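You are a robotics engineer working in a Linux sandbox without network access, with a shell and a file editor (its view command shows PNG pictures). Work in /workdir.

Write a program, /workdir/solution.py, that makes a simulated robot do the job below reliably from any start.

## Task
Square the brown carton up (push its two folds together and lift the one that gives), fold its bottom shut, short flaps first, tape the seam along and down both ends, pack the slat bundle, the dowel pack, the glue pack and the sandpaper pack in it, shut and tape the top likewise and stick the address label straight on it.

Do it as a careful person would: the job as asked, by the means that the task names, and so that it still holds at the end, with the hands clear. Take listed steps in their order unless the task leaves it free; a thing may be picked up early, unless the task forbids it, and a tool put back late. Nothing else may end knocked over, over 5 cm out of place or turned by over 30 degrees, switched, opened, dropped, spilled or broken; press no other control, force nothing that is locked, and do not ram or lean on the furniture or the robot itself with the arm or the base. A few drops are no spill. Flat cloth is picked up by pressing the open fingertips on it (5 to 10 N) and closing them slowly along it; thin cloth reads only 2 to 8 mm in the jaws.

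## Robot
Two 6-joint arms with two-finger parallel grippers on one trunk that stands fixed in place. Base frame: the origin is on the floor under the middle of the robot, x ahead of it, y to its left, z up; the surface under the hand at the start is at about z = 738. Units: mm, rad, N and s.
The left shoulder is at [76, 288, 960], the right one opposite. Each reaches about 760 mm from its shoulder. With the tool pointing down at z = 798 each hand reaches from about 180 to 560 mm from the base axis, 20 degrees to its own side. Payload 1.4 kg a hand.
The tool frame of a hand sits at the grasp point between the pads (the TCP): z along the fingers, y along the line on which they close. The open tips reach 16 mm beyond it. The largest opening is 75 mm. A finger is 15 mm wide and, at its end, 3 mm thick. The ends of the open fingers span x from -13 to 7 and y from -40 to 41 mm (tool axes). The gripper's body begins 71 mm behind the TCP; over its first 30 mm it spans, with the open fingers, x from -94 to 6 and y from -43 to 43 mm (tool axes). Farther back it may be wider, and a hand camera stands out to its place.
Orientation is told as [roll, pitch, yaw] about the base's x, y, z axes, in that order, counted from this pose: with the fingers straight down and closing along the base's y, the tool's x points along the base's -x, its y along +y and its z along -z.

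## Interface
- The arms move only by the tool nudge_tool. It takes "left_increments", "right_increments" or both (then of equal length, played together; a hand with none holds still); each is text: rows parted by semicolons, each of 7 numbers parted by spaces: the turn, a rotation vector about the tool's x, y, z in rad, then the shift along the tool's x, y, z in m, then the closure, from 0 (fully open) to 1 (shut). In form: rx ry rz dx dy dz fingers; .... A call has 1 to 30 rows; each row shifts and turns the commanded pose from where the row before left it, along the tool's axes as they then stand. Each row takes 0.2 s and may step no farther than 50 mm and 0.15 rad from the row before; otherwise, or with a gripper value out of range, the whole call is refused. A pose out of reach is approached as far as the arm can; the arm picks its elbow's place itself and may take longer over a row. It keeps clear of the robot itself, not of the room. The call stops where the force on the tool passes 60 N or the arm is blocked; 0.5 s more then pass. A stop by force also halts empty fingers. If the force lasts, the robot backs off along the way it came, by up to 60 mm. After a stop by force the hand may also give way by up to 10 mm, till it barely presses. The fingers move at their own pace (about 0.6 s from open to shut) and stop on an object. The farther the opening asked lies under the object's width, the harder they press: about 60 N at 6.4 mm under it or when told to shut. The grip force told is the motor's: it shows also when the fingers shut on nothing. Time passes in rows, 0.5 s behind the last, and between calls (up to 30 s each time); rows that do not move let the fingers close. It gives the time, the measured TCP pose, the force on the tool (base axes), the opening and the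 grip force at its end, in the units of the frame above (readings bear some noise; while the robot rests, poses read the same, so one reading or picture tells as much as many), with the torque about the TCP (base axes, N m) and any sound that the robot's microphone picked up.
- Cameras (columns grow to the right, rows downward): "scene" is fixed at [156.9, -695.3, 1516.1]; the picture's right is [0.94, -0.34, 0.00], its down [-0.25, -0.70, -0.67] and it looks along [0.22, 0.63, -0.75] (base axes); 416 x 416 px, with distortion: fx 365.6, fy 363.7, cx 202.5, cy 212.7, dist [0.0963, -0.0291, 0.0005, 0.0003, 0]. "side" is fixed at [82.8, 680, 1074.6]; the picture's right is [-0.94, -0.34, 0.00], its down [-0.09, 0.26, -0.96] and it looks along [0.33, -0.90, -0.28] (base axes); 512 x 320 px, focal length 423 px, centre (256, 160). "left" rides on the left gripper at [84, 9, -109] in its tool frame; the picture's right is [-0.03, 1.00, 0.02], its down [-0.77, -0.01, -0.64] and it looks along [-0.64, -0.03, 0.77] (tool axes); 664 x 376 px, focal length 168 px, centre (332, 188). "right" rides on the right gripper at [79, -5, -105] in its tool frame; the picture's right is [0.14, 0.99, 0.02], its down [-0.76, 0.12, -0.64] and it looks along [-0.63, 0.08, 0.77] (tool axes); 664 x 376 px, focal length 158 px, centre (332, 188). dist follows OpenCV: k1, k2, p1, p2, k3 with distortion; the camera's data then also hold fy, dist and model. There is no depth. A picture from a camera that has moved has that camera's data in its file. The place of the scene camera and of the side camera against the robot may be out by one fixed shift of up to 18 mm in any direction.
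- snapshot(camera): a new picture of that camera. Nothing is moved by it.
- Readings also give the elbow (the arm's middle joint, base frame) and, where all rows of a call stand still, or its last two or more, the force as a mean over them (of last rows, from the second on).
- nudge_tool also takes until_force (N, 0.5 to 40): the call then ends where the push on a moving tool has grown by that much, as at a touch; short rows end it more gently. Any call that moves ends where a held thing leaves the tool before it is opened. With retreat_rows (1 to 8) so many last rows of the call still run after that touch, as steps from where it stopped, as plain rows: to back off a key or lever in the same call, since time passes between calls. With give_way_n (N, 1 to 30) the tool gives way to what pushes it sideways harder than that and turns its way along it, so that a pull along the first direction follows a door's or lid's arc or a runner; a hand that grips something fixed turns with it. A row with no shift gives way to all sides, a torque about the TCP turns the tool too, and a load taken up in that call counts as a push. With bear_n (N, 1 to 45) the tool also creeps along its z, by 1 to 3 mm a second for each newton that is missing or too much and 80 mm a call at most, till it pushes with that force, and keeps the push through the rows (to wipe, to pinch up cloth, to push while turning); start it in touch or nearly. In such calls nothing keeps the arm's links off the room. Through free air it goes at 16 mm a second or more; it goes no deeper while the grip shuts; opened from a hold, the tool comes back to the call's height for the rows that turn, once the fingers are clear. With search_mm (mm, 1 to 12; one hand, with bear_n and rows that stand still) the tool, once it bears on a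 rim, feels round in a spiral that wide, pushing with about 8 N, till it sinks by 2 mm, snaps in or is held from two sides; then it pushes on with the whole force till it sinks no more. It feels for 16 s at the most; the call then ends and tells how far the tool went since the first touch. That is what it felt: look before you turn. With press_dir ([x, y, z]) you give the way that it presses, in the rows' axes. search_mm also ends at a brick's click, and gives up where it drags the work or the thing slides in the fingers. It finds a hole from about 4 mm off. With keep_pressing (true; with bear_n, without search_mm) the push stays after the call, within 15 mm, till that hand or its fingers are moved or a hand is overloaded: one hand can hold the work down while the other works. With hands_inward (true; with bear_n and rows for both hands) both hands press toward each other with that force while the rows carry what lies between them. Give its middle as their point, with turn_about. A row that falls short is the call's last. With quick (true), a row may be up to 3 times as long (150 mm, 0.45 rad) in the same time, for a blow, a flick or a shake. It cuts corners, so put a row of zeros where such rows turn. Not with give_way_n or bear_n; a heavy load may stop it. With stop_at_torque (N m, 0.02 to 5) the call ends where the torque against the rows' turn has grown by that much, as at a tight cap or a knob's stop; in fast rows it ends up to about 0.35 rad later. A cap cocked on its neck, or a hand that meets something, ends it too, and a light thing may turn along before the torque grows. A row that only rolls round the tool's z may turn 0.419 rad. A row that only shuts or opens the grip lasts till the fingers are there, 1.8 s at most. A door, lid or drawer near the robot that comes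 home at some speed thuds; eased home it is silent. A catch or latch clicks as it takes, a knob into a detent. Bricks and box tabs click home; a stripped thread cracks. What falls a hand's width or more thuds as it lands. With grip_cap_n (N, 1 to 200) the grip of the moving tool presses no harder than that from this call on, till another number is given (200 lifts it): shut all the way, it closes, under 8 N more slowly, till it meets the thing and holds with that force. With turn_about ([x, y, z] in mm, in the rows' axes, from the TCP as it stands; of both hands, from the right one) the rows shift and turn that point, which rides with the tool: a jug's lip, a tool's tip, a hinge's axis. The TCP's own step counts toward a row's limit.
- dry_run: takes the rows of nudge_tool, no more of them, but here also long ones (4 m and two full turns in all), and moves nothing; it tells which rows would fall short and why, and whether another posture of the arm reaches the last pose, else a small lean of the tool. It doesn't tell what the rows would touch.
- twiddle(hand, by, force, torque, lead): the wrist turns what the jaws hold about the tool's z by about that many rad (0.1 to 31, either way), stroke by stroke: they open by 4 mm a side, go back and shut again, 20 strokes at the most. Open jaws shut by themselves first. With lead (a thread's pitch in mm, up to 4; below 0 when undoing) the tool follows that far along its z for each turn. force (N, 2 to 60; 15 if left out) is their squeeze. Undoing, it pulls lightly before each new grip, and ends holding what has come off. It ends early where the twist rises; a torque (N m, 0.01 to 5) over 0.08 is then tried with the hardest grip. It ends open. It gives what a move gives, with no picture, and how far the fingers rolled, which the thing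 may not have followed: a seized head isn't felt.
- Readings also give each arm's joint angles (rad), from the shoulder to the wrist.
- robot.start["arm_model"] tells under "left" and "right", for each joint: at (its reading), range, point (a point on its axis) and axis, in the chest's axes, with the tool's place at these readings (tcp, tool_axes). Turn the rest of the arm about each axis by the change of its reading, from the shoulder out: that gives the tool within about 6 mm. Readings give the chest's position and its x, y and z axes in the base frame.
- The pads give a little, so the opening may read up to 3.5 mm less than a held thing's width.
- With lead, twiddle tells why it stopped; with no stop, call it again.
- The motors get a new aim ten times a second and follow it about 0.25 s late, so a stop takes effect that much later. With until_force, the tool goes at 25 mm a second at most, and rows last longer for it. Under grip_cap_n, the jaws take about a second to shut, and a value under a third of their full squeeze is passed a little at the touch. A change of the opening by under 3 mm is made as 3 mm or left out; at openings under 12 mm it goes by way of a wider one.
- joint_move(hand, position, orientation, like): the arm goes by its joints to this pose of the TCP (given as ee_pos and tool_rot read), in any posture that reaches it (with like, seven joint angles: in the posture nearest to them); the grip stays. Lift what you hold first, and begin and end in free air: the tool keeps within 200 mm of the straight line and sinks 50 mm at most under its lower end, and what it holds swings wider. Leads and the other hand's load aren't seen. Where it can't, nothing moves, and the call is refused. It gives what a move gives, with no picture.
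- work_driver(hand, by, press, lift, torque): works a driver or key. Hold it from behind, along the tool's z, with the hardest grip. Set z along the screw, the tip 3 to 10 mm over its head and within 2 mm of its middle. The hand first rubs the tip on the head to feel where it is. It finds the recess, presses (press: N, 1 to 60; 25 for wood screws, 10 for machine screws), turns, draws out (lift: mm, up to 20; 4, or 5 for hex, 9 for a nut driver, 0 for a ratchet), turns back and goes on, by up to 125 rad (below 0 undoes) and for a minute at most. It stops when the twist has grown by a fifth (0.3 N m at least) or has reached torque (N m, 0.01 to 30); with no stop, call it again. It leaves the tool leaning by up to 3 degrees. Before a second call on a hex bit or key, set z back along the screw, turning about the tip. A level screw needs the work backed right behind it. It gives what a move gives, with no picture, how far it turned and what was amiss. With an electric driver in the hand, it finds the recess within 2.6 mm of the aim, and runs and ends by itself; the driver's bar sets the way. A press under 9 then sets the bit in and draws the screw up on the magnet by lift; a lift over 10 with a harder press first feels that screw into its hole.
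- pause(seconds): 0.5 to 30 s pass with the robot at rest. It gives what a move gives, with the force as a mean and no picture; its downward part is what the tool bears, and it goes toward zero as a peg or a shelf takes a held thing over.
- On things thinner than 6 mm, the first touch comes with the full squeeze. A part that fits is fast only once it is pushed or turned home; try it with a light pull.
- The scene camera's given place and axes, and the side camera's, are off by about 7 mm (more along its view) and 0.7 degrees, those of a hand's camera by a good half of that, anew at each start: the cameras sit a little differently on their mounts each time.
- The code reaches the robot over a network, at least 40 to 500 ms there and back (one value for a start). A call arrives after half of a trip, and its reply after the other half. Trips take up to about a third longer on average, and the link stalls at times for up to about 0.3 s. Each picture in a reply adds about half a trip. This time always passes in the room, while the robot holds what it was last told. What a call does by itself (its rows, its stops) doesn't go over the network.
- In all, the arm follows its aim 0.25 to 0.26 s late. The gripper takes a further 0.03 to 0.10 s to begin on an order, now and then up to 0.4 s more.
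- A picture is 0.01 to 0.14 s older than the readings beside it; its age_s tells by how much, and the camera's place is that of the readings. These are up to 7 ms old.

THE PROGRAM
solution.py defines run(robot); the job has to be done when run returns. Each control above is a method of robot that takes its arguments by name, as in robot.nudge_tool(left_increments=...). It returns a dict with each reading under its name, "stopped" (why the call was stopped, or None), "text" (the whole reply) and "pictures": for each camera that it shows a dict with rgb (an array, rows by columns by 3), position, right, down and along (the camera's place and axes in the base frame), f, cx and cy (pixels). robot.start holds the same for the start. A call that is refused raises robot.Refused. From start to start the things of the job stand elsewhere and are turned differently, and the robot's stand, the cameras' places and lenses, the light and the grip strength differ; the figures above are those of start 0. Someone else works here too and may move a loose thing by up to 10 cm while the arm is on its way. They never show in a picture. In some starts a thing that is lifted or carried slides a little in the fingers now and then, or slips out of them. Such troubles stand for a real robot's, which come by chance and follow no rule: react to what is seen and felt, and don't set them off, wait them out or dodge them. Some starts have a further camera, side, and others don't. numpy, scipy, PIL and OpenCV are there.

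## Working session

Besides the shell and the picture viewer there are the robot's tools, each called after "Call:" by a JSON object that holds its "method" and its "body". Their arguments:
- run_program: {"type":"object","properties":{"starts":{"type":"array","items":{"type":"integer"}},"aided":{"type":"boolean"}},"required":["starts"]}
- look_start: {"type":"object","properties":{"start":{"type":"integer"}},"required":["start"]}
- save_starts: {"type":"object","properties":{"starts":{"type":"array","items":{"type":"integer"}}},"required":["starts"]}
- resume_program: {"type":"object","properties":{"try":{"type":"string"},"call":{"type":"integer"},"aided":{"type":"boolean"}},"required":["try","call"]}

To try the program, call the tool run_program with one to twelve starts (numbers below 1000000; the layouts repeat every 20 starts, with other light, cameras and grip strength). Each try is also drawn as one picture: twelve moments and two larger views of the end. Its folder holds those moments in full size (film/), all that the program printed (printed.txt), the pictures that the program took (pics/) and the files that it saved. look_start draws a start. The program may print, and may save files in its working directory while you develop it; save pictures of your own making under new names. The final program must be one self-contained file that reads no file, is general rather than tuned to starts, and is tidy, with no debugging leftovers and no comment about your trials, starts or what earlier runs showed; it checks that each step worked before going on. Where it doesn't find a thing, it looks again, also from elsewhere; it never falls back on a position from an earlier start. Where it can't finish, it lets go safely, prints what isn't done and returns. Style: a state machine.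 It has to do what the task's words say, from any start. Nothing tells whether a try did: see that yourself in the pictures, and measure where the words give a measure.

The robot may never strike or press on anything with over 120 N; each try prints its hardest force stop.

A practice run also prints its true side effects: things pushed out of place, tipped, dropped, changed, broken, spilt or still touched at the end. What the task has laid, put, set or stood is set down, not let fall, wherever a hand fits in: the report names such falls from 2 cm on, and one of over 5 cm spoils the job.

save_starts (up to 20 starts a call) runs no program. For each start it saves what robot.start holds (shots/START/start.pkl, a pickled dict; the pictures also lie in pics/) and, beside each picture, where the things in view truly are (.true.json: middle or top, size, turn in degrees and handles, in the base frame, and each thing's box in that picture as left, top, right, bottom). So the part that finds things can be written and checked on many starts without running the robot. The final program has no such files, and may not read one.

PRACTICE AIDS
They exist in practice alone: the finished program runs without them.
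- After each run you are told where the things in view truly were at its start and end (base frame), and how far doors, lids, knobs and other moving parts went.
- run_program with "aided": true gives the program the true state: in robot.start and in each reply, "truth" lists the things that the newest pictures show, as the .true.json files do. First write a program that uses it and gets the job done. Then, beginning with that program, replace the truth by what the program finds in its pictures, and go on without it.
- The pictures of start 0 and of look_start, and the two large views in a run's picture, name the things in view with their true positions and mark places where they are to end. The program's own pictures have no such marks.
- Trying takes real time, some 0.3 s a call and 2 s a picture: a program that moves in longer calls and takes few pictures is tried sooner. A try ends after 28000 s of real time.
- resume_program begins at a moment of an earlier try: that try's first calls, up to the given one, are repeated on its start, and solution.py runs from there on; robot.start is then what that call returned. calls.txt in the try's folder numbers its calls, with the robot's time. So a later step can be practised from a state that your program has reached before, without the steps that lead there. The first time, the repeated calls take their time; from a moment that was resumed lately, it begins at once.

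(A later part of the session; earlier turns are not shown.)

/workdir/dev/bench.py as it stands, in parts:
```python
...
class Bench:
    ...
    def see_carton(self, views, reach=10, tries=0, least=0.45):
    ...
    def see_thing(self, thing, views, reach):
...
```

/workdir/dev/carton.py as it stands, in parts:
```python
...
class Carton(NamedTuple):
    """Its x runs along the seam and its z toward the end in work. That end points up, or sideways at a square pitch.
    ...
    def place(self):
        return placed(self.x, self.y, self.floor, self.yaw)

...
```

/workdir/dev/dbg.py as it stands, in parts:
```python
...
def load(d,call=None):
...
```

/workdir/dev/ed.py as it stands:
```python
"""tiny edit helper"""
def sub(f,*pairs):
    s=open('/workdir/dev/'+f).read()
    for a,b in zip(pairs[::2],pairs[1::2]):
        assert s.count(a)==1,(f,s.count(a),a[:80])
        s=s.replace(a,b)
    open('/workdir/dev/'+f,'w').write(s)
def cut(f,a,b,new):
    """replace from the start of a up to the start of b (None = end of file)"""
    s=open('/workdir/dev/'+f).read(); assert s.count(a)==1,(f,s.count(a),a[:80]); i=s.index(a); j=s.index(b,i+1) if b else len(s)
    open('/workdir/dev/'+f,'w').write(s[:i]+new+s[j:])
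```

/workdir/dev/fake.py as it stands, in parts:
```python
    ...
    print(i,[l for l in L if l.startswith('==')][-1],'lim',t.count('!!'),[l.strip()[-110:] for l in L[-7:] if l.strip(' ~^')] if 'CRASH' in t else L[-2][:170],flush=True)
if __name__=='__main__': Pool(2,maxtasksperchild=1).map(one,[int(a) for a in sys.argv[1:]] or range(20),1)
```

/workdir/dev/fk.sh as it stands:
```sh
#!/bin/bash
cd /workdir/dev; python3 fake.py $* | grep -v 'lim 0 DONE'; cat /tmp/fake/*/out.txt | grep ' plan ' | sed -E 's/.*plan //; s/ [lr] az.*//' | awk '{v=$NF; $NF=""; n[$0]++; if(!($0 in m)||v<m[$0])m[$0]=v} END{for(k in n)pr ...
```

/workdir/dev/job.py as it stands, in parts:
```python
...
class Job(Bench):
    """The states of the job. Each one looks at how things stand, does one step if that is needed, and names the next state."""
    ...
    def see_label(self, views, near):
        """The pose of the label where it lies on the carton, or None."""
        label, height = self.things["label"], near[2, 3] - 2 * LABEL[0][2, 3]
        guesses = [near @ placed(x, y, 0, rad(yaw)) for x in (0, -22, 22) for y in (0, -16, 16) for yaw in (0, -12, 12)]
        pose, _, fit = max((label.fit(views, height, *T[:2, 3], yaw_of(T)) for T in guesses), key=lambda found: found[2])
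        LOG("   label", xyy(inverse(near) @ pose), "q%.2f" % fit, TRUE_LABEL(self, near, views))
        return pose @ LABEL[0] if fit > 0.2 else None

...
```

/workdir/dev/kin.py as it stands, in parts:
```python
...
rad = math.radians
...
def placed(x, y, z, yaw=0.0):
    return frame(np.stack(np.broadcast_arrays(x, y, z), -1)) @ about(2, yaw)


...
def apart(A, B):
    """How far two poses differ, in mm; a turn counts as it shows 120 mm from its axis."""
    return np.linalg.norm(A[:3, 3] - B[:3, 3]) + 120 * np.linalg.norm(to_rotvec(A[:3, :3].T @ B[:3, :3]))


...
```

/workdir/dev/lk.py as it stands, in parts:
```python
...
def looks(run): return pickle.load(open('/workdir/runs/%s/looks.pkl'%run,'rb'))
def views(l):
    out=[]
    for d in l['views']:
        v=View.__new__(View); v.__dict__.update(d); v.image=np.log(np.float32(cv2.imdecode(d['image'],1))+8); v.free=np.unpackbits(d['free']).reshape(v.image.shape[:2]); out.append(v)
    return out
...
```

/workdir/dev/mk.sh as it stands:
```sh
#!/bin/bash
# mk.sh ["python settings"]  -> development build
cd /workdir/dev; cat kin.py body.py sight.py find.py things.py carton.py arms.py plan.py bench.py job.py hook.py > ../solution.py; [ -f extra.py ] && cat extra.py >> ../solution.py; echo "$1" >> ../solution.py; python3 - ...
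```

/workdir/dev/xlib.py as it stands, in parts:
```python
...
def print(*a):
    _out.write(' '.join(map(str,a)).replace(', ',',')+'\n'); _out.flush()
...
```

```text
truly, at the start (base frame, mm): brown carton middle [393.0, -45.0, 750.0], turned -98.0 degrees; slat bundle middle [360.0, 284.0, 760.0], turned -147.0 degrees; brown carton inside top [349.0, -39.0, 836.0], turned -98.0 degrees; dowel pack middle [520.0, 319.0, 764.0], turned -152.0 degrees; glue pack middle [586.0, 112.0, 765.0], turned -1.0 degrees; sandpaper pack middle [647.0, -147.0, 760.0], turned 96.0 degrees; address label middle [556.0, -415.0, 823.0], turned -98.0 degrees; red tape gun middle [358.0, -492.0, 777.0], turned -2.0 degrees; brown carton right bottom flap middle [277.0, -236.0, 753.0], turned to -0.0 degrees (shut 90.0, open 0.0); brown carton right wall middle [366.0, -249.0, 753.0], turned to 2.0 degrees (shut 90.0, open 0.0); brown carton back bottom flap middle [278.0, -201.0, 760.0], turned to 0.0 degrees (shut 90.0, open 0.0); brown carton back wall middle [371.0, -213.0, 760.0], turned to 178.0 degrees (shut 90.0, open 0.0); label feeder middle [582.0, -418.0, 785.0], turned -98.0 degrees; brown carton back top flap middle [464.0, -226.0, 760.0], turned to 0.0 degrees (shut 90.0, open 0.0)
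truly, at the end (base frame, mm): brown carton middle [393.0, -45.0, 750.0], turned -98.0 degrees; slat bundle middle [422.0, 438.0, 760.0], turned -160.0 degrees; brown carton inside top [349.0, -39.0, 836.0], turned -98.0 degrees; dowel pack middle [525.0, 401.0, 764.0], turned -152.0 degrees; glue pack middle [579.0, 218.0, 765.0], turned -60.0 degrees; sandpaper pack middle [647.0, -147.0, 760.0], turned 96.0 degrees; address label middle [556.0, -415.0, 823.0], turned -98.0 degrees; brown carton left wall middle [398.0, -10.0, 757.0], turned to 2.0 degrees (shut 90.0, open 0.0); brown carton left top flap middle [487.0, -22.0, 757.0], turned to 0.0 degrees (shut 90.0, open 0.0); brown carton back wall middle [371.0, -213.0, 760.0], turned to 178.0 degrees (shut 90.0, open 0.0); brown carton back bottom flap middle [278.0, -201.0, 760.0], turned to 0.0 degrees (shut 90.0, open 0.0); brown carton left bottom flap middle [309.0, 2.0, 757.0], turned to 0.0 degrees (shut 90.0, open 0.0); brown carton front top flap middle [486.0, -57.0, 750.0], turned to 0.0 degrees (shut 90.0, open 0.0); brown carton back top flap middle [464.0, -226.0, 760.0], turned to 0.0 degrees (shut 90.0, open 0.0); brown carton front bottom flap middle [300.0, -33.0, 750.0], turned to 0.0 degrees (shut 90.0, open 0.0); red tape gun middle [358.0, -492.0, 777.0], turned -2.0 degrees
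truly, parts that move: brown carton right bottom flap turns from 90 (shut) to 0 (open) degrees: -0 at the start, -0 to -0 on the way, -0 at the end; brown carton right wall turns from 90 (shut) to 0 (open) degrees: 2 at the start, 2 to 2 on the way, 2 at the end; brown carton back bottom flap turns from 90 (shut) to 0 (open) degrees: 0 at the start, 0 to 0 on the way, 0 at the end; brown carton back wall turns from 90 (shut) to 0 (open) degrees: 178 at the start, 178 to 178 on the way, 178 at the end; brown carton back top flap turns from 90 (shut) to 0 (open) degrees: 0 at the start, 0 to 0 on the way, 0 at the end; brown carton front bottom flap turns from 90 (shut) to 0 (open) degrees: 0 at the start, 0 to 0 on the way, 0 at the end; brown carton left bottom flap turns from 90 (shut) to 0 (open) degrees: 0 at the start, 0 to 0 on the way, 0 at the end; brown carton left wall turns from 90 (shut) to 0 (open) degrees: 2 at the start, 2 to 2 on the way, 2 at the end
clear space: the dowel pack has moved

start 110: the program ran to its end; ended at 167 s after 70 calls; force stops 0; side effects: none; picture: runs/072_start110/film.png
truly, at the start (base frame, mm): brown carton middle [406.0, -8.0, 736.0], turned -103.0 degrees; slat bundle middle [471.0, 187.0, 746.0], turned -24.0 degrees; brown carton inside top [362.0, 2.0, 822.0], turned -103.0 degrees; dowel pack middle [700.0, 215.0, 750.0], turned -110.0 degrees; glue pack middle [446.0, 395.0, 752.0], turned -4.0 degrees; sandpaper pack middle [502.0, 302.0, 746.0], turned -26.0 degrees; address label middle [609.0, -264.0, 809.0], turned -83.0 degrees; brown carton back bottom flap middle [276.0, -152.0, 746.0], turned to 0.0 degrees (shut 90.0, open 0.0); brown carton back wall middle [368.0, -173.0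, 746.0], turned to 178.0 degrees (shut 90.0, open 0.0); brown carton front bottom flap middle [314.0, 13.0, 736.0], turned to 0.0 degrees (shut 90.0, open 0.0); brown carton left bottom flap middle [326.0, 47.0, 743.0], turned to 0.0 degrees (shut 90.0, open 0.0); brown carton left wall middle [413.0, 27.0, 743.0], turned to 2.0 degrees (shut 90.0, open 0.0); brown carton back top flap middle [459.0, -194.0, 746.0], turned to 0.0 degrees (shut 90.0, open 0.0); brown carton front top flap middle [497.0, -28.0, 736.0], turned to 0.0 degrees (shut 90.0, open 0.0); brown carton left top flap middle [501.0, 7.0, 743.0], turned to 0.0 degrees (shut 90.0, open 0.0); red tape gun middle [394.0, -423.0, 763.0], turned 23.0 degrees
truly, at the end (base frame, mm): brown carton middle [383.0, 108.0, 736.0], turned -89.0 degrees; slat bundle middle [341.0, 478.0, 746.0], turned 80.0 degrees; brown carton inside top [338.0, 107.0, 822.0], turned -89.0 degrees; dowel pack middle [700.0, 215.0, 750.0], turned -110.0 degrees; glue pack middle [446.0, 395.0, 752.0], turned -4.0 degrees; sandpaper pack middle [441.0, 518.0, 746.0], turned 80.0 degrees; address label middle [609.0, -264.0, 809.0], turned -83.0 degrees; brown carton back wall middle [384.0, -62.0, 746.0], turned to 178.0 degrees (shut 90.0, open 0.0); brown carton left wall middle [382.0, 143.0, 743.0], turned to 2.0 degrees (shut 90.0, open 0.0); brown carton left top flap middle [472.0, 144.0, 743.0], turned to 0.0 degrees (shut 90.0, open 0.0); brown carton front top flap middle [476.0, 109.0, 736.0], turned to 0.0 degrees (shut 90.0, open 0.0); brown carton back bottom flap middle [290.0, -63.0, 746.0], turned to 0.0 degrees (shut 90.0, open 0.0); brown carton back top flap middle [478.0, -61.0, 746.0], turned to 0.0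 degrees (shut 90.0, open 0.0); brown carton left bottom flap middle [292.0, 142.0, 743.0], turned to 0.0 degrees (shut 90.0, open 0.0); brown carton front bottom flap middle [289.0, 107.0, 736.0], turned to 0.0 degrees (shut 90.0, open 0.0); red tape gun middle [394.0, -423.0, 763.0], turned 23.0 degrees
truly, parts that move: brown carton back bottom flap turns from 90 (shut) to 0 (open) degrees: 0 at the start, 0 to 0 on the way, 0 at the end; brown carton back wall turns from 90 (shut) to 0 (open) degrees: 178 at the start, 178 to 178 on the way, 178 at the end; brown carton front bottom flap turns from 90 (shut) to 0 (open) degrees: 0 at the start, 0 to 0 on the way, 0 at the end; brown carton left bottom flap turns from 90 (shut) to 0 (open) degrees: 0 at the start, 0 to 0 on the way, 0 at the end; brown carton left wall turns from 90 (shut) to 0 (open) degrees: 2 at the start, 2 to 2 on the way, 2 at the end; brown carton back top flap turns from 90 (shut) to 0 (open) degrees: 0 at the start, 0 to 0 on the way, 0 at the end; brown carton front top flap turns from 90 (shut) to 0 (open) degrees: 0 at the start, 0 to 0 on the way, 0 at the end; brown carton left top flap turns from 90 (shut) to 0 (open) degrees: 0 at the start, 0 to 0 on the way, 0 at the end

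start 111: the program ran to its end; ended at 187 s after 85 calls; force stops 0; side effects: none; picture: runs/072_start111/film.png
truly, at the start (base frame, mm): brown carton middle [355.0, -125.0, 747.0], turned -74.0 degrees; slat bundle middle [339.0, 62.0, 757.0], turned 10.0 degrees; brown carton inside top [312.0, -137.0, 834.0], turned -74.0 degrees; dowel pack middle [491.0, 251.0, 761.0], turned 164.0 degrees; glue pack middle [354.0, 172.0, 762.0], turned -174.0 degrees; sandpaper pack middle [606.0, 200.0, 757.0], turned 120.0 degrees; address label middle [635.0, -484.0, 821.0], turned -101.0 degrees; brown carton left bottom flap middle [258.0, -116.0, 754.0], turned to 0.0 degrees (shut 90.0, open 0.0); brown carton front bottom flap middle [264.0, -150.0, 747.0], turned to 0.0 degrees (shut 90.0, open 0.0); brown carton left wall middle [345.0, -91.0, 754.0], turned to 2.0 degrees (shut 90.0, open 0.0); brown carton back bottom flap middle [311.0, -314.0, 757.0], turned to 0.0 degrees (shut 90.0, open 0.0); brown carton back wall middle [401.0, -288.0, 757.0], turned to 178.0 degrees (shut 90.0, open 0.0); brown carton left top flap middle [431.0, -66.0, 754.0], turned to 0.0 degrees (shut 90.0, open 0.0); brown carton front top flap middle [445.0, -99.0, 747.0], turned to 0.0 degrees (shut 90.0, open 0.0); brown carton back top flap middle [491.0, -262.0, 757.0], turned to 0.0 degrees (shut 90.0, open 0.0); red tape gun middle [425.0, -556.0, 775.0], turned 68.0 degrees
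truly, at the end (base frame, mm): brown carton middle [375.0, 83.0, 747.0], turned -88.0 degrees; slat bundle middle [324.0, 418.0, 757.0], turned 0.0 degrees; brown carton inside top [331.0, 82.0, 834.0], turned -88.0 degrees; dowel pack middle [560.0, 336.0, 761.0], turned 80.0 degrees; glue pack middle [243.0, 297.0, 762.0], turned 100.0 degrees; sandpaper pack middle [606.0, 200.0, 757.0], turned 120.0 degrees; address label middle [635.0, -484.0, 821.0], turned -101.0 degrees; brown carton right wall middle [381.0, -122.0, 750.0], turned to 2.0 degrees (shut 90.0, open 0.0); brown carton back wall middle [380.0, -86.0, 757.0], turned to 178.0 degrees (shut 90.0, open 0.0); brown carton left top flap middle [464.0, 121.0, 754.0], turned to 0.0 degrees (shut 90.0, open 0.0); brown carton right bottom flap middle [291.0, -124.0, 750.0], turned to -0.0 degrees (shut 90.0, open 0.0); brown carton left wall middle [374.0, 118.0, 754.0], turned to 2.0 degrees (shut 90.0, open 0.0); brown carton right top flap middle [471.0, -119.0, 750.0], turned to -0.0 degrees (shut 90.0, open 0.0); brown carton front top flap middle [469.0, 86.0, 747.0], turned to 0.0 degrees (shut 90.0, open 0.0); brown carton back bottom flap middle [286.0, -89.0, 757.0], turned to 0.0 degrees (shut 90.0, open 0.0); brown carton back top flap middle [474.0, -84.0, 757.0], turned to 0.0 degrees (shut 90.0, open 0.0)
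truly, parts that move: brown carton left bottom flap turns from 90 (shut) to 0 (open) degrees: 0 at the start, 0 to 0 on the way, 0 at the end; brown carton front bottom flap turns from 90 (shut) to 0 (open) degrees: 0 at the start, 0 to 0 on the way, 0 at the end; brown carton left wall turns from 90 (shut) to 0 (open) degrees: 2 at the start, 2 to 2 on the way, 2 at the end; brown carton back bottom flap turns from 90 (shut) to 0 (open) degrees: 0 at the start, 0 to 0 on the way, 0 at the end; brown carton back wall turns from 90 (shut) to 0 (open) degrees: 178 at the start, 178 to 178 on the way, 178 at the end; brown carton left top flap turns from 90 (shut) to 0 (open) degrees: 0 at the start, 0 to 0 on the way, 0 at the end; brown carton front top flap turns from 90 (shut) to 0 (open) degrees: 0 at the start, 0 to 0 on the way, 0 at the end; brown carton back top flap turns from 90 (shut) to 0 (open) degrees: 0 at the start, 0 to 0 on the way, 0 at the end

start 112: the program ran to its end; ended at 145 s after 70 calls; force stops 0; side effects: none; picture: runs/072_start112/film.png
truly, at the start (base frame, mm): brown carton middle [439.0, -19.0, 733.0], turned -77.0 degrees; slat bundle middle [536.0, 250.0, 743.0], turned 13.0 degrees; brown carton inside top [395.0, -29.0, 819.0], turned -77.0 degrees; dowel pack middle [442.0, 365.0, 747.0], turned 151.0 degrees; glue pack middle [664.0, 61.0, 748.0], turned -7.0 degrees; sandpaper pack middle [597.0, 364.0, 743.0], turned -3.0 degrees; address label middle [686.0, -184.0, 806.0], turned -77.0 degrees; brown carton back bottom flap middle [385.0, -206.0, 742.0], turned to 0.0 degrees (shut 90.0, open 0.0); red tape gun middle [561.0, -426.0, 760.0], turned 4.0 degrees; brown carton back wall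 middle [477.0, -185.0, 742.0], turned to 178.0 degrees (shut 90.0, open 0.0)
truly, at the end (base frame, mm): brown carton middle [387.0, 84.0, 733.0], turned -90.0 degrees; slat bundle middle [260.0, 459.0, 743.0], turned 100.0 degrees; brown carton inside top [342.0, 84.0, 819.0], turned -90.0 degrees; dowel pack middle [383.0, 396.0, 747.0], turned 180.0 degrees; glue pack middle [664.0, 61.0, 748.0], turned -7.0 degrees; sandpaper pack middle [597.0, 364.0, 743.0], turned -3.0 degrees; address label middle [686.0, -184.0, 806.0], turned -77.0 degrees; brown carton back wall middle [386.0, -86.0, 742.0], turned to 178.0 degrees (shut 90.0, open 0.0); brown carton left wall middle [387.0, 119.0, 740.0], turned to 2.0 degrees (shut 90.0, open 0.0); brown carton left top flap middle [477.0, 119.0, 740.0], turned to 0.0 degrees (shut 90.0, open 0.0); brown carton back bottom flap middle [293.0, -86.0, 742.0], turned to 0.0 degrees (shut 90.0, open 0.0); brown carton front top flap middle [480.0, 84.0, 733.0], turned to 0.0 degrees (shut 90.0, open 0.0); brown carton back top flap middle [480.0, -86.0, 742.0], turned to 0.0 degrees (shut 90.0, open 0.0); brown carton left bottom flap middle [297.0, 119.0, 740.0], turned to 0.0 degrees (shut 90.0, open 0.0); brown carton front bottom flap middle [293.0, 84.0, 733.0], turned to 0.0 degrees (shut 90.0, open 0.0); label feeder middle [712.0, -178.0, 768.0], turned -77.0 degrees
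truly, parts that move: brown carton back bottom flap turns from 90 (shut) to 0 (open) degrees: 0 at the start, 0 to 0 on the way, 0 at the end; brown carton back wall turns from 90 (shut) to 0 (open) degrees: 178 at the start, 178 to 178 on the way, 178 at the end; brown carton front bottom flap turns from 90 (shut) to 0 (open) degrees: 0 at the start, 0 to 0 on the way, 0 at the end; brown carton left bottom flap turns from 90 (shut) to 0 (open) degrees: 0 at the start, 0 to 0 on the way, 0 at the end; brown carton left wall turns from 90 (shut) to 0 (open) degrees: 2 at the start, 2 to 2 on the way, 2 at the end; brown carton left top flap turns from 90 (shut) to 0 (open) degrees: 0 at the start, 0 to 0 on the way, 0 at the end; brown carton back top flap turns from 90 (shut) to 0 (open) degrees: 0 at the start, 0 to 0 on the way, 0 at the end; brown carton front top flap turns from 90 (shut) to 0 (open) degrees: 0 at the start, 0 to 0 on the way, 0 at the end

start 113: the program ran to its end; ended at 204 s after 94 calls; force stops 0; side effects: none; picture: runs/072_start113/film.png
truly, at the start (base frame, mm): brown carton middle [299.0, 36.0, 735.0], turned -75.0 degrees; slat bundle middle [319.0, 224.0, 745.0], turned -179.0 degrees; brown carton inside top [256.0, 24.0, 822.0], turned -75.0 degrees; dowel pack middle [406.0, 337.0, 749.0], turned 55.0 degrees; glue pack middle [228.0, 300.0, 750.0], turned -175.0 degrees; sandpaper pack middle [493.0, 159.0, 745.0], turned -137.0 degrees; address label middle [542.0, -211.0, 808.0], turned -91.0 degrees; brown carton front bottom flap middle [209.0, 11.0, 735.0], turned to 0.0 degrees (shut 90.0, open 0.0); brown carton left bottom flap middle [203.0, 46.0, 742.0], turned to 0.0 degrees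 (shut 90.0, open 0.0); brown carton left wall middle [290.0, 70.0, 742.0], turned to 2.0 degrees (shut 90.0, open 0.0); brown carton back wall middle [344.0, -128.0, 745.0], turned to 178.0 degrees (shut 90.0, open 0.0); brown carton back bottom flap middle [254.0, -153.0, 745.0], turned to 0.0 degrees (shut 90.0, open 0.0); brown carton front top flap middle [390.0, 61.0, 735.0], turned to 0.0 degrees (shut 90.0, open 0.0); brown carton left top flap middle [377.0, 94.0, 742.0], turned to 0.0 degrees (shut 90.0, open 0.0); brown carton right bottom flap middle [267.0, -186.0, 738.0], turned to -0.0 degrees (shut 90.0, open 0.0); brown carton right wall middle [354.0, -162.0, 738.0], turned to 2.0 degrees (shut 90.0, open 0.0)
truly, at the end (base frame, mm): brown carton middle [319.0, 168.0, 735.0], turned -90.0 degrees; slat bundle middle [303.0, 477.0, 745.0], turned 180.0 degrees; brown carton inside top [274.0, 168.0, 822.0], turned -90.0 degrees; dowel pack middle [344.0, 558.0, 749.0], turned 0.0 degrees; glue pack middle [202.0, 557.0, 750.0], turned 180.0 degrees; sandpaper pack middle [542.0, 256.0, 745.0], turned 100.0 degrees; address label middle [542.0, -211.0, 808.0], turned -91.0 degrees; brown carton right top flap middle [409.0, -37.0, 738.0], turned to -0.0 degrees (shut 90.0, open 0.0); brown carton right wall middle [319.0, -37.0, 738.0], turned to 2.0 degrees (shut 90.0, open 0.0); brown carton left top flap middle [409.0, 203.0, 742.0], turned to 0.0 degrees (shut 90.0, open 0.0); brown carton left wall middle [319.0, 203.0, 742.0], turned to 2.0 degrees (shut 90.0, open 0.0); brown carton back top flap middle [413.0, -2.0, 745.0], turned to 0.0 degrees (shut 90.0, open 0.0); brown carton back wall middle [319.0, -2.0, 745.0], turned to 178.0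 degrees (shut 90.0, open 0.0); brown carton front top flap middle [413.0, 168.0, 735.0], turned to 0.0 degrees (shut 90.0, open 0.0); brown carton right bottom flap middle [229.0, -37.0, 738.0], turned to -0.0 degrees (shut 90.0, open 0.0); brown carton left bottom flap middle [229.0, 203.0, 742.0], turned to 0.0 degrees (shut 90.0, open 0.0)
truly, parts that move: brown carton front bottom flap turns from 90 (shut) to 0 (open) degrees: 0 at the start, 0 to 0 on the way, 0 at the end; brown carton left bottom flap turns from 90 (shut) to 0 (open) degrees: 0 at the start, 0 to 0 on the way, 0 at the end; brown carton left wall turns from 90 (shut) to 0 (open) degrees: 2 at the start, 2 to 2 on the way, 2 at the end; brown carton back wall turns from 90 (shut) to 0 (open) degrees: 178 at the start, 178 to 178 on the way, 178 at the end; brown carton back bottom flap turns from 90 (shut) to 0 (open) degrees: 0 at the start, 0 to 0 on the way, 0 at the end; brown carton front top flap turns from 90 (shut) to 0 (open) degrees: 0 at the start, 0 to 0 on the way, 0 at the end; brown carton left top flap turns from 90 (shut) to 0 (open) degrees: 0 at the start, 0 to 0 on the way, 0 at the end; brown carton right bottom flap turns from 90 (shut) to 0 (open) degrees: -0 at the start, -0 to -0 on the way, -0 at the end

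start 116: the program ran to its end; ended at 152 s after 70 calls; force stops 0; side effects: none; picture: runs/072_start116/film.png
truly, at the start (base frame, mm): slat bundle middle [666.0, 217.0, 761.0], turned 110.0 degrees; brown carton inside top [413.0, 60.0, 838.0], turned -84.0 degrees; dowel pack middle [344.0, 250.0, 764.0], turned -29.0 degrees; glue pack middle [313.0, 464.0, 765.0], turned 139.0 degrees; sandpaper pack middle [551.0, 298.0, 761.0], turned 119.0 degrees; address label middle [631.0, -311.0, 824.0], turned -101.0 degrees; brown carton front bottom flap middle [364.0, 55.0, 751.0], turned to 0.0 degrees (shut 90.0, open 0.0); brown carton left bottom flap middle [365.0, 90.0, 758.0], turned to 0.0 degrees (shut 90.0, open 0.0); brown carton back bottom flap middle [381.0, -114.0, 761.0], turned to 0.0 degrees (shut 90.0, open 0.0); brown carton left wall middle [454.0, 99.0, 758.0], turned to 2.0 degrees (shut 90.0, open 0.0); brown carton back wall middle [474.0, -105.0, 761.0], turned to 178.0 degrees (shut 90.0, open 0.0); brown carton left top flap middle [544.0, 108.0, 758.0], turned to 0.0 degrees (shut 90.0, open 0.0); brown carton front top flap middle [551.0, 73.0, 751.0], turned to 0.0 degrees (shut 90.0, open 0.0); brown carton back top flap middle [568.0, -96.0, 761.0], turned to 0.0 degrees (shut 90.0, open 0.0); red tape gun middle [417.0, -335.0, 778.0], turned -16.0 degrees
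truly, at the end (base frame, mm): slat bundle middle [666.0, 217.0, 761.0], turned 110.0 degrees; brown carton inside top [333.0, 161.0, 838.0], turned -84.0 degrees; dowel pack middle [286.0, 578.0, 764.0], turned 80.0 degrees; glue pack middle [304.0, 477.0, 765.0], turned 180.0 degrees; sandpaper pack middle [551.0, 298.0, 761.0], turned 119.0 degrees; address label middle [631.0, -311.0, 824.0], turned -101.0 degrees; brown carton left top flap middle [463.0, 211.0, 758.0], turned to 0.0 degrees (shut 90.0, open 0.0); brown carton left wall middle [374.0, 201.0, 758.0], turned to 2.0 degrees (shut 90.0, open 0.0); brown carton front top flap middle [471.0, 176.0, 751.0], turned to 0.0 degrees (shut 90.0, open 0.0); brown carton right wall middle [400.0, -38.0, 754.0], turned to 2.0 degrees (shut 90.0, open 0.0); brown carton back wall middle [396.0, -3.0, 761.0], turned to 178.0 degrees (shut 90.0, open 0.0); brown carton right bottom flap middle [311.0, -48.0, 754.0], turned to -0.0 degrees (shut 90.0, open 0.0); brown carton right top flap middle [489.0, -28.0, 754.0], turned to -0.0 degrees (shut 90.0, open 0.0); brown carton left bottom flap middle [284.0, 191.0, 758.0], turned to 0.0 degrees (shut 90.0, open 0.0); brown carton back bottom flap middle [303.0, -13.0, 761.0], turned to 0.0 degrees (shut 90.0, open 0.0); brown carton back top flap middle [489.0, 7.0, 761.0], turned to 0.0 degrees (shut 90.0, open 0.0)
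truly, parts that move: brown carton front bottom flap turns from 90 (shut) to 0 (open) degrees: 0 at the start, 0 to 0 on the way, 0 at the end; brown carton left bottom flap turns from 90 (shut) to 0 (open) degrees: 0 at the start, 0 to 0 on the way, 0 at the end; brown carton back bottom flap turns from 90 (shut) to 0 (open) degrees: 0 at the start, 0 to 0 on the way, 0 at the end; brown carton left wall turns from 90 (shut) to 0 (open) degrees: 2 at the start, 2 to 2 on the way, 2 at the end; brown carton back wall turns from 90 (shut) to 0 (open) degrees: 178 at the start, 178 to 178 on the way, 178 at the end; brown carton left top flap turns from 90 (shut) to 0 (open) degrees: 0 at the start, 0 to 0 on the way, 0 at the end; brown carton front top flap turns from 90 (shut) to 0 (open) degrees: 0 at the start, 0 to 0 on the way, 0 at the end; brown carton back top flap turns from 90 (shut) to 0 (open) degrees: 0 at the start, 0 to 0 on the way, 0 at the end

start 117: the program ran to its end; ended at 205 s after 97 calls; force stops 0; side effects: none; picture: runs/072_start117/film.png
truly, at the start (base frame, mm): brown carton middle [328.0, -128.0, 739.0], turned -101.0 degrees; slat bundle middle [381.0, 73.0, 749.0], turned -28.0 degrees; brown carton inside top [284.0, -119.0, 825.0], turned -101.0 degrees; dowel pack middle [304.0, 264.0, 753.0], turned 119.0 degrees; glue pack middle [447.0, 250.0, 754.0], turned 8.0 degrees; sandpaper pack middle [579.0, -128.0, 749.0], turned 39.0 degrees; address label middle [467.0, -507.0, 812.0], turned -101.0 degrees; brown carton back wall middle [295.0, -294.0, 749.0], turned to 178.0 degrees (shut 90.0, open 0.0); brown carton left wall middle [334.0, -93.0, 746.0], turned to 2.0 degrees (shut 90.0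, open 0.0); brown carton front bottom flap middle [236.0, -109.0, 739.0], turned to 0.0 degrees (shut 90.0, open 0.0); brown carton back bottom flap middle [203.0, -276.0, 749.0], turned to 0.0 degrees (shut 90.0, open 0.0); brown carton left bottom flap middle [246.0, -76.0, 746.0], turned to 0.0 degrees (shut 90.0, open 0.0); brown carton front top flap middle [420.0, -146.0, 739.0], turned to 0.0 degrees (shut 90.0, open 0.0); brown carton left top flap middle [423.0, -111.0, 746.0], turned to 0.0 degrees (shut 90.0, open 0.0); brown carton back top flap middle [387.0, -312.0, 749.0], turned to 0.0 degrees (shut 90.0, open 0.0); red tape gun middle [268.0, -546.0, 766.0], turned -18.0 degrees
truly, at the end (base frame, mm): brown carton middle [377.0, 84.0, 739.0], turned -89.0 degrees; slat bundle middle [381.0, 377.0, 749.0], turned 0.0 degrees; brown carton inside top [333.0, 84.0, 825.0], turned -89.0 degrees; dowel pack middle [579.0, 202.0, 753.0], turned -80.0 degrees; glue pack middle [555.0, 319.0, 754.0], turned 100.0 degrees; sandpaper pack middle [559.0, -296.0, 749.0], turned -79.0 degrees; address label middle [467.0, -507.0, 812.0], turned -101.0 degrees; brown carton left wall middle [377.0, 120.0, 746.0], turned to 2.0 degrees (shut 90.0, open 0.0); brown carton left bottom flap middle [287.0, 118.0, 746.0], turned to 0.0 degrees (shut 90.0, open 0.0); brown carton right wall middle [381.0, -121.0, 742.0], turned to 2.0 degrees (shut 90.0, open 0.0); brown carton front bottom flap middle [284.0, 83.0, 739.0], turned to 0.0 degrees (shut 90.0, open 0.0); brown carton back wall middle [380.0, -85.0, 749.0], turned to 178.0 degrees (shut 90.0, open 0.0); brown carton left top flap middle [467.0, 121.0, 746.0], turned to 0.0 degrees (shut 90.0, open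 0.0); brown carton right top flap middle [471.0, -119.0, 742.0], turned to -0.0 degrees (shut 90.0, open 0.0); brown carton front top flap middle [471.0, 86.0, 739.0], turned to 0.0 degrees (shut 90.0, open 0.0); brown carton back top flap middle [474.0, -84.0, 749.0], turned to 0.0 degrees (shut 90.0, open 0.0)
truly, parts that move: brown carton back wall turns from 90 (shut) to 0 (open) degrees: 178 at the start, 178 to 178 on the way, 178 at the end; brown carton left wall turns from 90 (shut) to 0 (open) degrees: 2 at the start, 2 to 2 on the way, 2 at the end; brown carton front bottom flap turns from 90 (shut) to 0 (open) degrees: 0 at the start, 0 to 0 on the way, 0 at the end; brown carton back bottom flap turns from 90 (shut) to 0 (open) degrees: 0 at the start, 0 to 0 on the way, 0 at the end; brown carton left bottom flap turns from 90 (shut) to 0 (open) degrees: 0 at the start, 0 to 0 on the way, 0 at the end; brown carton front top flap turns from 90 (shut) to 0 (open) degrees: 0 at the start, 0 to 0 on the way, 0 at the end; brown carton left top flap turns from 90 (shut) to 0 (open) degrees: 0 at the start, 0 to 0 on the way, 0 at the end; brown carton back top flap turns from 90 (shut) to 0 (open) degrees: 0 at the start, 0 to 0 on the way, 0 at the end

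start 118: the program ran to its end; ended at 172 s after 84 calls; force stops 0; side effects: none; picture: runs/072_start118/film.png
truly, at the start (base frame, mm): brown carton middle [313.0, -82.0, 738.0], turned -69.0 degrees; slat bundle middle [371.0, 151.0, 747.0], turned -11.0 degrees; brown carton inside top [271.0, -98.0, 824.0], turned -69.0 degrees; dowel pack middle [588.0, 211.0, 752.0], turned 19.0 degrees; glue pack middle [579.0, -119.0, 753.0], turned 175.0 degrees; sandpaper pack middle [370.0, 251.0, 748.0], turned -121.0 degrees; address label middle [584.0, -389.0, 811.0], turned -97.0 degrees; brown carton back wall middle [375.0, -240.0, 747.0], turned to 178.0 degrees (shut 90.0, open 0.0); brown carton back top flap middle [462.0, -206.0, 747.0], turned to 0.0 degrees (shut 90.0, open 0.0); brown carton back bottom flap middle [288.0, -274.0, 747.0], turned to 0.0 degrees (shut 90.0, open 0.0); brown carton left wall middle [300.0, -49.0, 744.0], turned to 2.0 degrees (shut 90.0, open 0.0); brown carton front top flap middle [400.0, -48.0, 738.0], turned to 0.0 degrees (shut 90.0, open 0.0); brown carton front bottom flap middle [226.0, -116.0, 738.0], turned to 0.0 degrees (shut 90.0, open 0.0); brown carton left top flap middle [384.0, -16.0, 744.0], turned to 0.0 degrees (shut 90.0, open 0.0); brown carton right bottom flap middle [304.0, -305.0, 741.0], turned to -0.0 degrees (shut 90.0, open 0.0); brown carton left bottom flap middle [216.0, -82.0, 744.0], turned to 0.0 degrees (shut 90.0, open 0.0)
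truly, at the end (base frame, mm): brown carton middle [371.0, 89.0, 738.0], turned -92.0 degrees; slat bundle middle [258.0, 378.0, 747.0], turned 80.0 degrees; brown carton inside top [327.0, 91.0, 824.0], turned -92.0 degrees; dowel pack middle [588.0, 211.0, 752.0], turned 19.0 degrees; glue pack middle [224.0, -642.0, 753.0], turned 100.0 degrees; sandpaper pack middle [359.0, 441.0, 748.0], turned -100.0 degrees; address label middle [584.0, -389.0, 811.0], turned -97.0 degrees; brown carton right wall middle [365.0, -116.0, 741.0], turned to 2.0 degrees (shut 90.0, open 0.0); brown carton back wall middle [366.0, -80.0, 747.0], turned to 178.0 degrees (shut 90.0, open 0.0); brown carton left top flap middle [462.0, 122.0, 744.0], turned to 0.0 degrees (shut 90.0, open 0.0); brown carton right top flap middle [455.0, -118.0, 741.0], turned to -0.0 degrees (shut 90.0, open 0.0); brown carton left wall middle [372.0, 125.0, 744.0], turned to 2.0 degrees (shut 90.0, open 0.0); brown carton front top flap middle [465.0, 87.0, 738.0], turned to 0.0 degrees (shut 90.0, open 0.0); brown carton back top flap middle [460.0, -83.0, 747.0], turned to 0.0 degrees (shut 90.0, open 0.0); brown carton right bottom flap middle [275.0, -113.0, 741.0], turned to -0.0 degrees (shut 90.0, open 0.0); brown carton back bottom flap middle [272.0, -77.0, 747.0], turned to 0.0 degrees (shut 90.0, open 0.0)
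truly, parts that move: brown carton back wall turns from 90 (shut) to 0 (open) degrees: 178 at the start, 178 to 178 on the way, 178 at the end; brown carton back top flap turns from 90 (shut) to 0 (open) degrees: 0 at the start, 0 to 0 on the way, 0 at the end; brown carton back bottom flap turns from 90 (shut) to 0 (open) degrees: 0 at the start, 0 to 0 on the way, 0 at the end; brown carton left wall turns from 90 (shut) to 0 (open) degrees: 2 at the start, 2 to 2 on the way, 2 at the end; brown carton front top flap turns from 90 (shut) to 0 (open) degrees: 0 at the start, 0 to 0 on the way, 0 at the end; brown carton front bottom flap turns from 90 (shut) to 0 (open) degrees: 0 at the start, 0 to 0 on the way, 0 at the end; brown carton left top flap turns from 90 (shut) to 0 (open) degrees: 0 at the start, 0 to 0 on the way, 0 at the end; brown carton right bottom flap turns from 90 (shut) to 0 (open) degrees: -0 at the start, -0 to -0 on the way, -0 at the end

start 119: the program ran to its end; ended at 145 s after 58 calls; force stops 0; side effects: none; picture: runs/072_start119/film.png
truly, at the start (base frame, mm): brown carton middle [434.0, 152.0, 744.0], turned -98.0 degrees; slat bundle middle [285.0, 339.0, 754.0], turned -148.0 degrees; brown carton inside top [390.0, 158.0, 830.0], turned -98.0 degrees; dowel pack middle [636.0, 142.0, 757.0], turned 73.0 degrees; glue pack middle [547.0, 465.0, 758.0], turned -42.0 degrees; sandpaper pack middle [363.0, 555.0, 754.0], turned 48.0 degrees; address label middle [639.0, -67.0, 817.0], turned -91.0 degrees; brown carton left bottom flap middle [350.0, 199.0, 751.0], turned to 0.0 degrees (shut 90.0, open 0.0); brown carton front bottom flap middle [341.0, 165.0, 744.0], turned to 0.0 degrees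 (shut 90.0, open 0.0); brown carton left wall middle [439.0, 187.0, 751.0], turned to 2.0 degrees (shut 90.0, open 0.0); red tape gun middle [572.0, -297.0, 771.0], turned 37.0 degrees; brown carton left top flap middle [528.0, 174.0, 751.0], turned to 0.0 degrees (shut 90.0, open 0.0); brown carton front top flap middle [527.0, 139.0, 744.0], turned to 0.0 degrees (shut 90.0, open 0.0); brown carton right bottom flap middle [317.0, -39.0, 747.0], turned to -0.0 degrees (shut 90.0, open 0.0); brown carton right wall middle [406.0, -51.0, 747.0], turned to 2.0 degrees (shut 90.0, open 0.0); brown carton back bottom flap middle [318.0, -3.0, 754.0], turned to 0.0 degrees (shut 90.0, open 0.0)
truly, at the end (base frame, mm): brown carton middle [379.0, 84.0, 744.0], turned -90.0 degrees; slat bundle middle [264.0, 400.0, 754.0], turned -121.0 degrees; brown carton inside top [334.0, 83.0, 830.0], turned -90.0 degrees; dowel pack middle [636.0, 142.0, 757.0], turned 73.0 degrees; glue pack middle [547.0, 465.0, 758.0], turned -42.0 degrees; sandpaper pack middle [363.0, 555.0, 754.0], turned 48.0 degrees; address label middle [639.0, -67.0, 817.0], turned -91.0 degrees; brown carton right wall middle [381.0, -121.0, 747.0], turned to 2.0 degrees (shut 90.0, open 0.0); brown carton back wall middle [380.0, -86.0, 754.0], turned to 178.0 degrees (shut 90.0, open 0.0); brown carton right bottom flap middle [291.0, -122.0, 747.0], turned to -0.0 degrees (shut 90.0, open 0.0); brown carton left wall middle [379.0, 119.0, 751.0], turned to 2.0 degrees (shut 90.0, open 0.0); brown carton left top flap middle [469.0, 120.0, 751.0], turned to 0.0 degrees (shut 90.0, open 0.0); brown carton right top flap middle [470.0, -120.0, 747.0], turned to -0.0 degrees (shut 90.0, open 0.0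); brown carton back bottom flap middle [286.0, -87.0, 754.0], turned to 0.0 degrees (shut 90.0, open 0.0); brown carton front top flap middle [473.0, 85.0, 744.0], turned to 0.0 degrees (shut 90.0, open 0.0); brown carton back top flap middle [474.0, -85.0, 754.0], turned to 0.0 degrees (shut 90.0, open 0.0)
truly, parts that move: brown carton left bottom flap turns from 90 (shut) to 0 (open) degrees: 0 at the start, 0 to 0 on the way, 0 at the end; brown carton front bottom flap turns from 90 (shut) to 0 (open) degrees: 0 at the start, 0 to 0 on the way, 0 at the end; brown carton left wall turns from 90 (shut) to 0 (open) degrees: 2 at the start, 2 to 2 on the way, 2 at the end; brown carton left top flap turns from 90 (shut) to 0 (open) degrees: 0 at the start, 0 to 0 on the way, 0 at the end; brown carton front top flap turns from 90 (shut) to 0 (open) degrees: 0 at the start, 0 to 0 on the way, 0 at the end; brown carton right bottom flap turns from 90 (shut) to 0 (open) degrees: -0 at the start, -0 to -0 on the way, -0 at the end; brown carton right wall turns from 90 (shut) to 0 (open) degrees: 2 at the start, 2 to 2 on the way, 2 at the end; brown carton back bottom flap turns from 90 (shut) to 0 (open) degrees: 0 at the start, 0 to 0 on the way, 0 at the end
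```

```bash
cd /workdir/dev; tail -n 16 ../runs/072_start119/out.txt | cut -c1-200; tail -n 3 ../solution.py
```

```text
  File "solution.py", line 1369, in slide_carton
    self.inspect()
    ~~~~~~~~~~~~^^
  File "solution.py", line 1234, in inspect
    if self.see_carton(views, *search):
       ~~~~~~~~~~~~~~~^^^^^^^^^^^^^^^^
  File "solution.py", line 2335, in see_carton
    ok=Job.see_carton(s,views,*a,**k); bad=False
  File "solution.py", line 1218, in see_carton
    fits = [guess.fit(views, reach, tries) for guess in guesses]
            ~~~~~~~~~^^^^^^^^^^^^^^^^^^^^^
  File "solution.py", line 798, in fit
    for side in (1, 3, 0, 2) if tries and not self.pitch else (1,) * (tries > 0 and carton.shear < rad(30)):
                                                              ~~~~~^~~~~~~~~~~~~~~~~~~~~~~~~~~~~~~~~~~~~~~~
TypeError: can't multiply sequence by non-int of type 'numpy.bool'

    if SAVE and not FAKE: pickle.dump(Dev.looks,open('looks.pkl','wb'))
RESUME=None; STOP=('',0); TROUBLES=3; TRUE_CARTON=False; SAVE=True
TROUBLES=4
```

```bash
cd /workdir/dev; python3 - <<'E'
from ed import *
sub('carton.py','''        for side in (1, 3, 0, 2) if tries and not self.pitch else (1,) * (tries > 0 and carton.shear < rad(30)):
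''','''        for side in () if not tries or carton.shear > rad(30) else (1,) if self.pitch else (1, 3, 0, 2):
''')
E
./mk.sh "TROUBLES=4"; cat > smoke.py <<'E'
"""smoke.py: vision code on saved looks"""
from lk import *
from multiprocessing import Pool
def one(r):
    cv2.setNumThreads(1); job=load(r); seen=set(); out=[]
    for l in looks(r):
        key=l['who'],l.get('state'),l.get('name')
        if key in seen or l['who']=='survey': continue
        seen.add(key)
        if l['who']=='thing':
            t=job.things[l['name']]; t.pose=l['prior']@placed(25,20,0,.3); ok=Job.see_thing(job,t,views(l),130); out.append('%s %s %.0f'%(l['name'][:4],ok,apart(t.pose,l['prior'])))
        elif l['who']=='label': out.append('label %s'%(Job.see_label(job,views(l),l['near']) is not None))
        else:
            job.carton=job.last_seen=Carton(*l['prior']); ok=Job.see_carton(job,views(l),*((30,8,.65) if l['who']=='inspect' else ()))
            out.append('%s %s %.0f'%(l['state'][:6],ok,apart(job.carton.place(),Carton(*l['truth']).place()) if l['truth'] else -1))
    print(r,'; '.join(out).replace(' True',''))
if __name__=='__main__': Pool(2).map(one,sys.argv[1:] or ['071_start87','071_start93'],1)
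E
time python3 smoke.py 2>&1 | tail -12 | cut -c1-600
```

```text
071_start93 slat 93; recove 3; sand 4; glue 85; dowe 2; lay_ou 2; lay_ou 2; square 3; square 3; stand_ 6; stand_ False 200
   label (13 -6 y-4) q0.51 None
071_start87 slat 3; sand 4; glue 5; dowe 5; lay_ou 7; lay_ou 5; square 1; square 3; stand_ 2; stand_ 4; fold_s 3; fold_s 3; fold_l 3; fold_l 1; tape 3; tape 6; check_ 4; turn_r 2; turn_r 3; tip_ov 2; tip_ov 2; pack 3; pack 2; labe 3; lay_la 2; label; check_ 2
real	0m17.635s
user	0m21.540s
sys	0m0.298s
```

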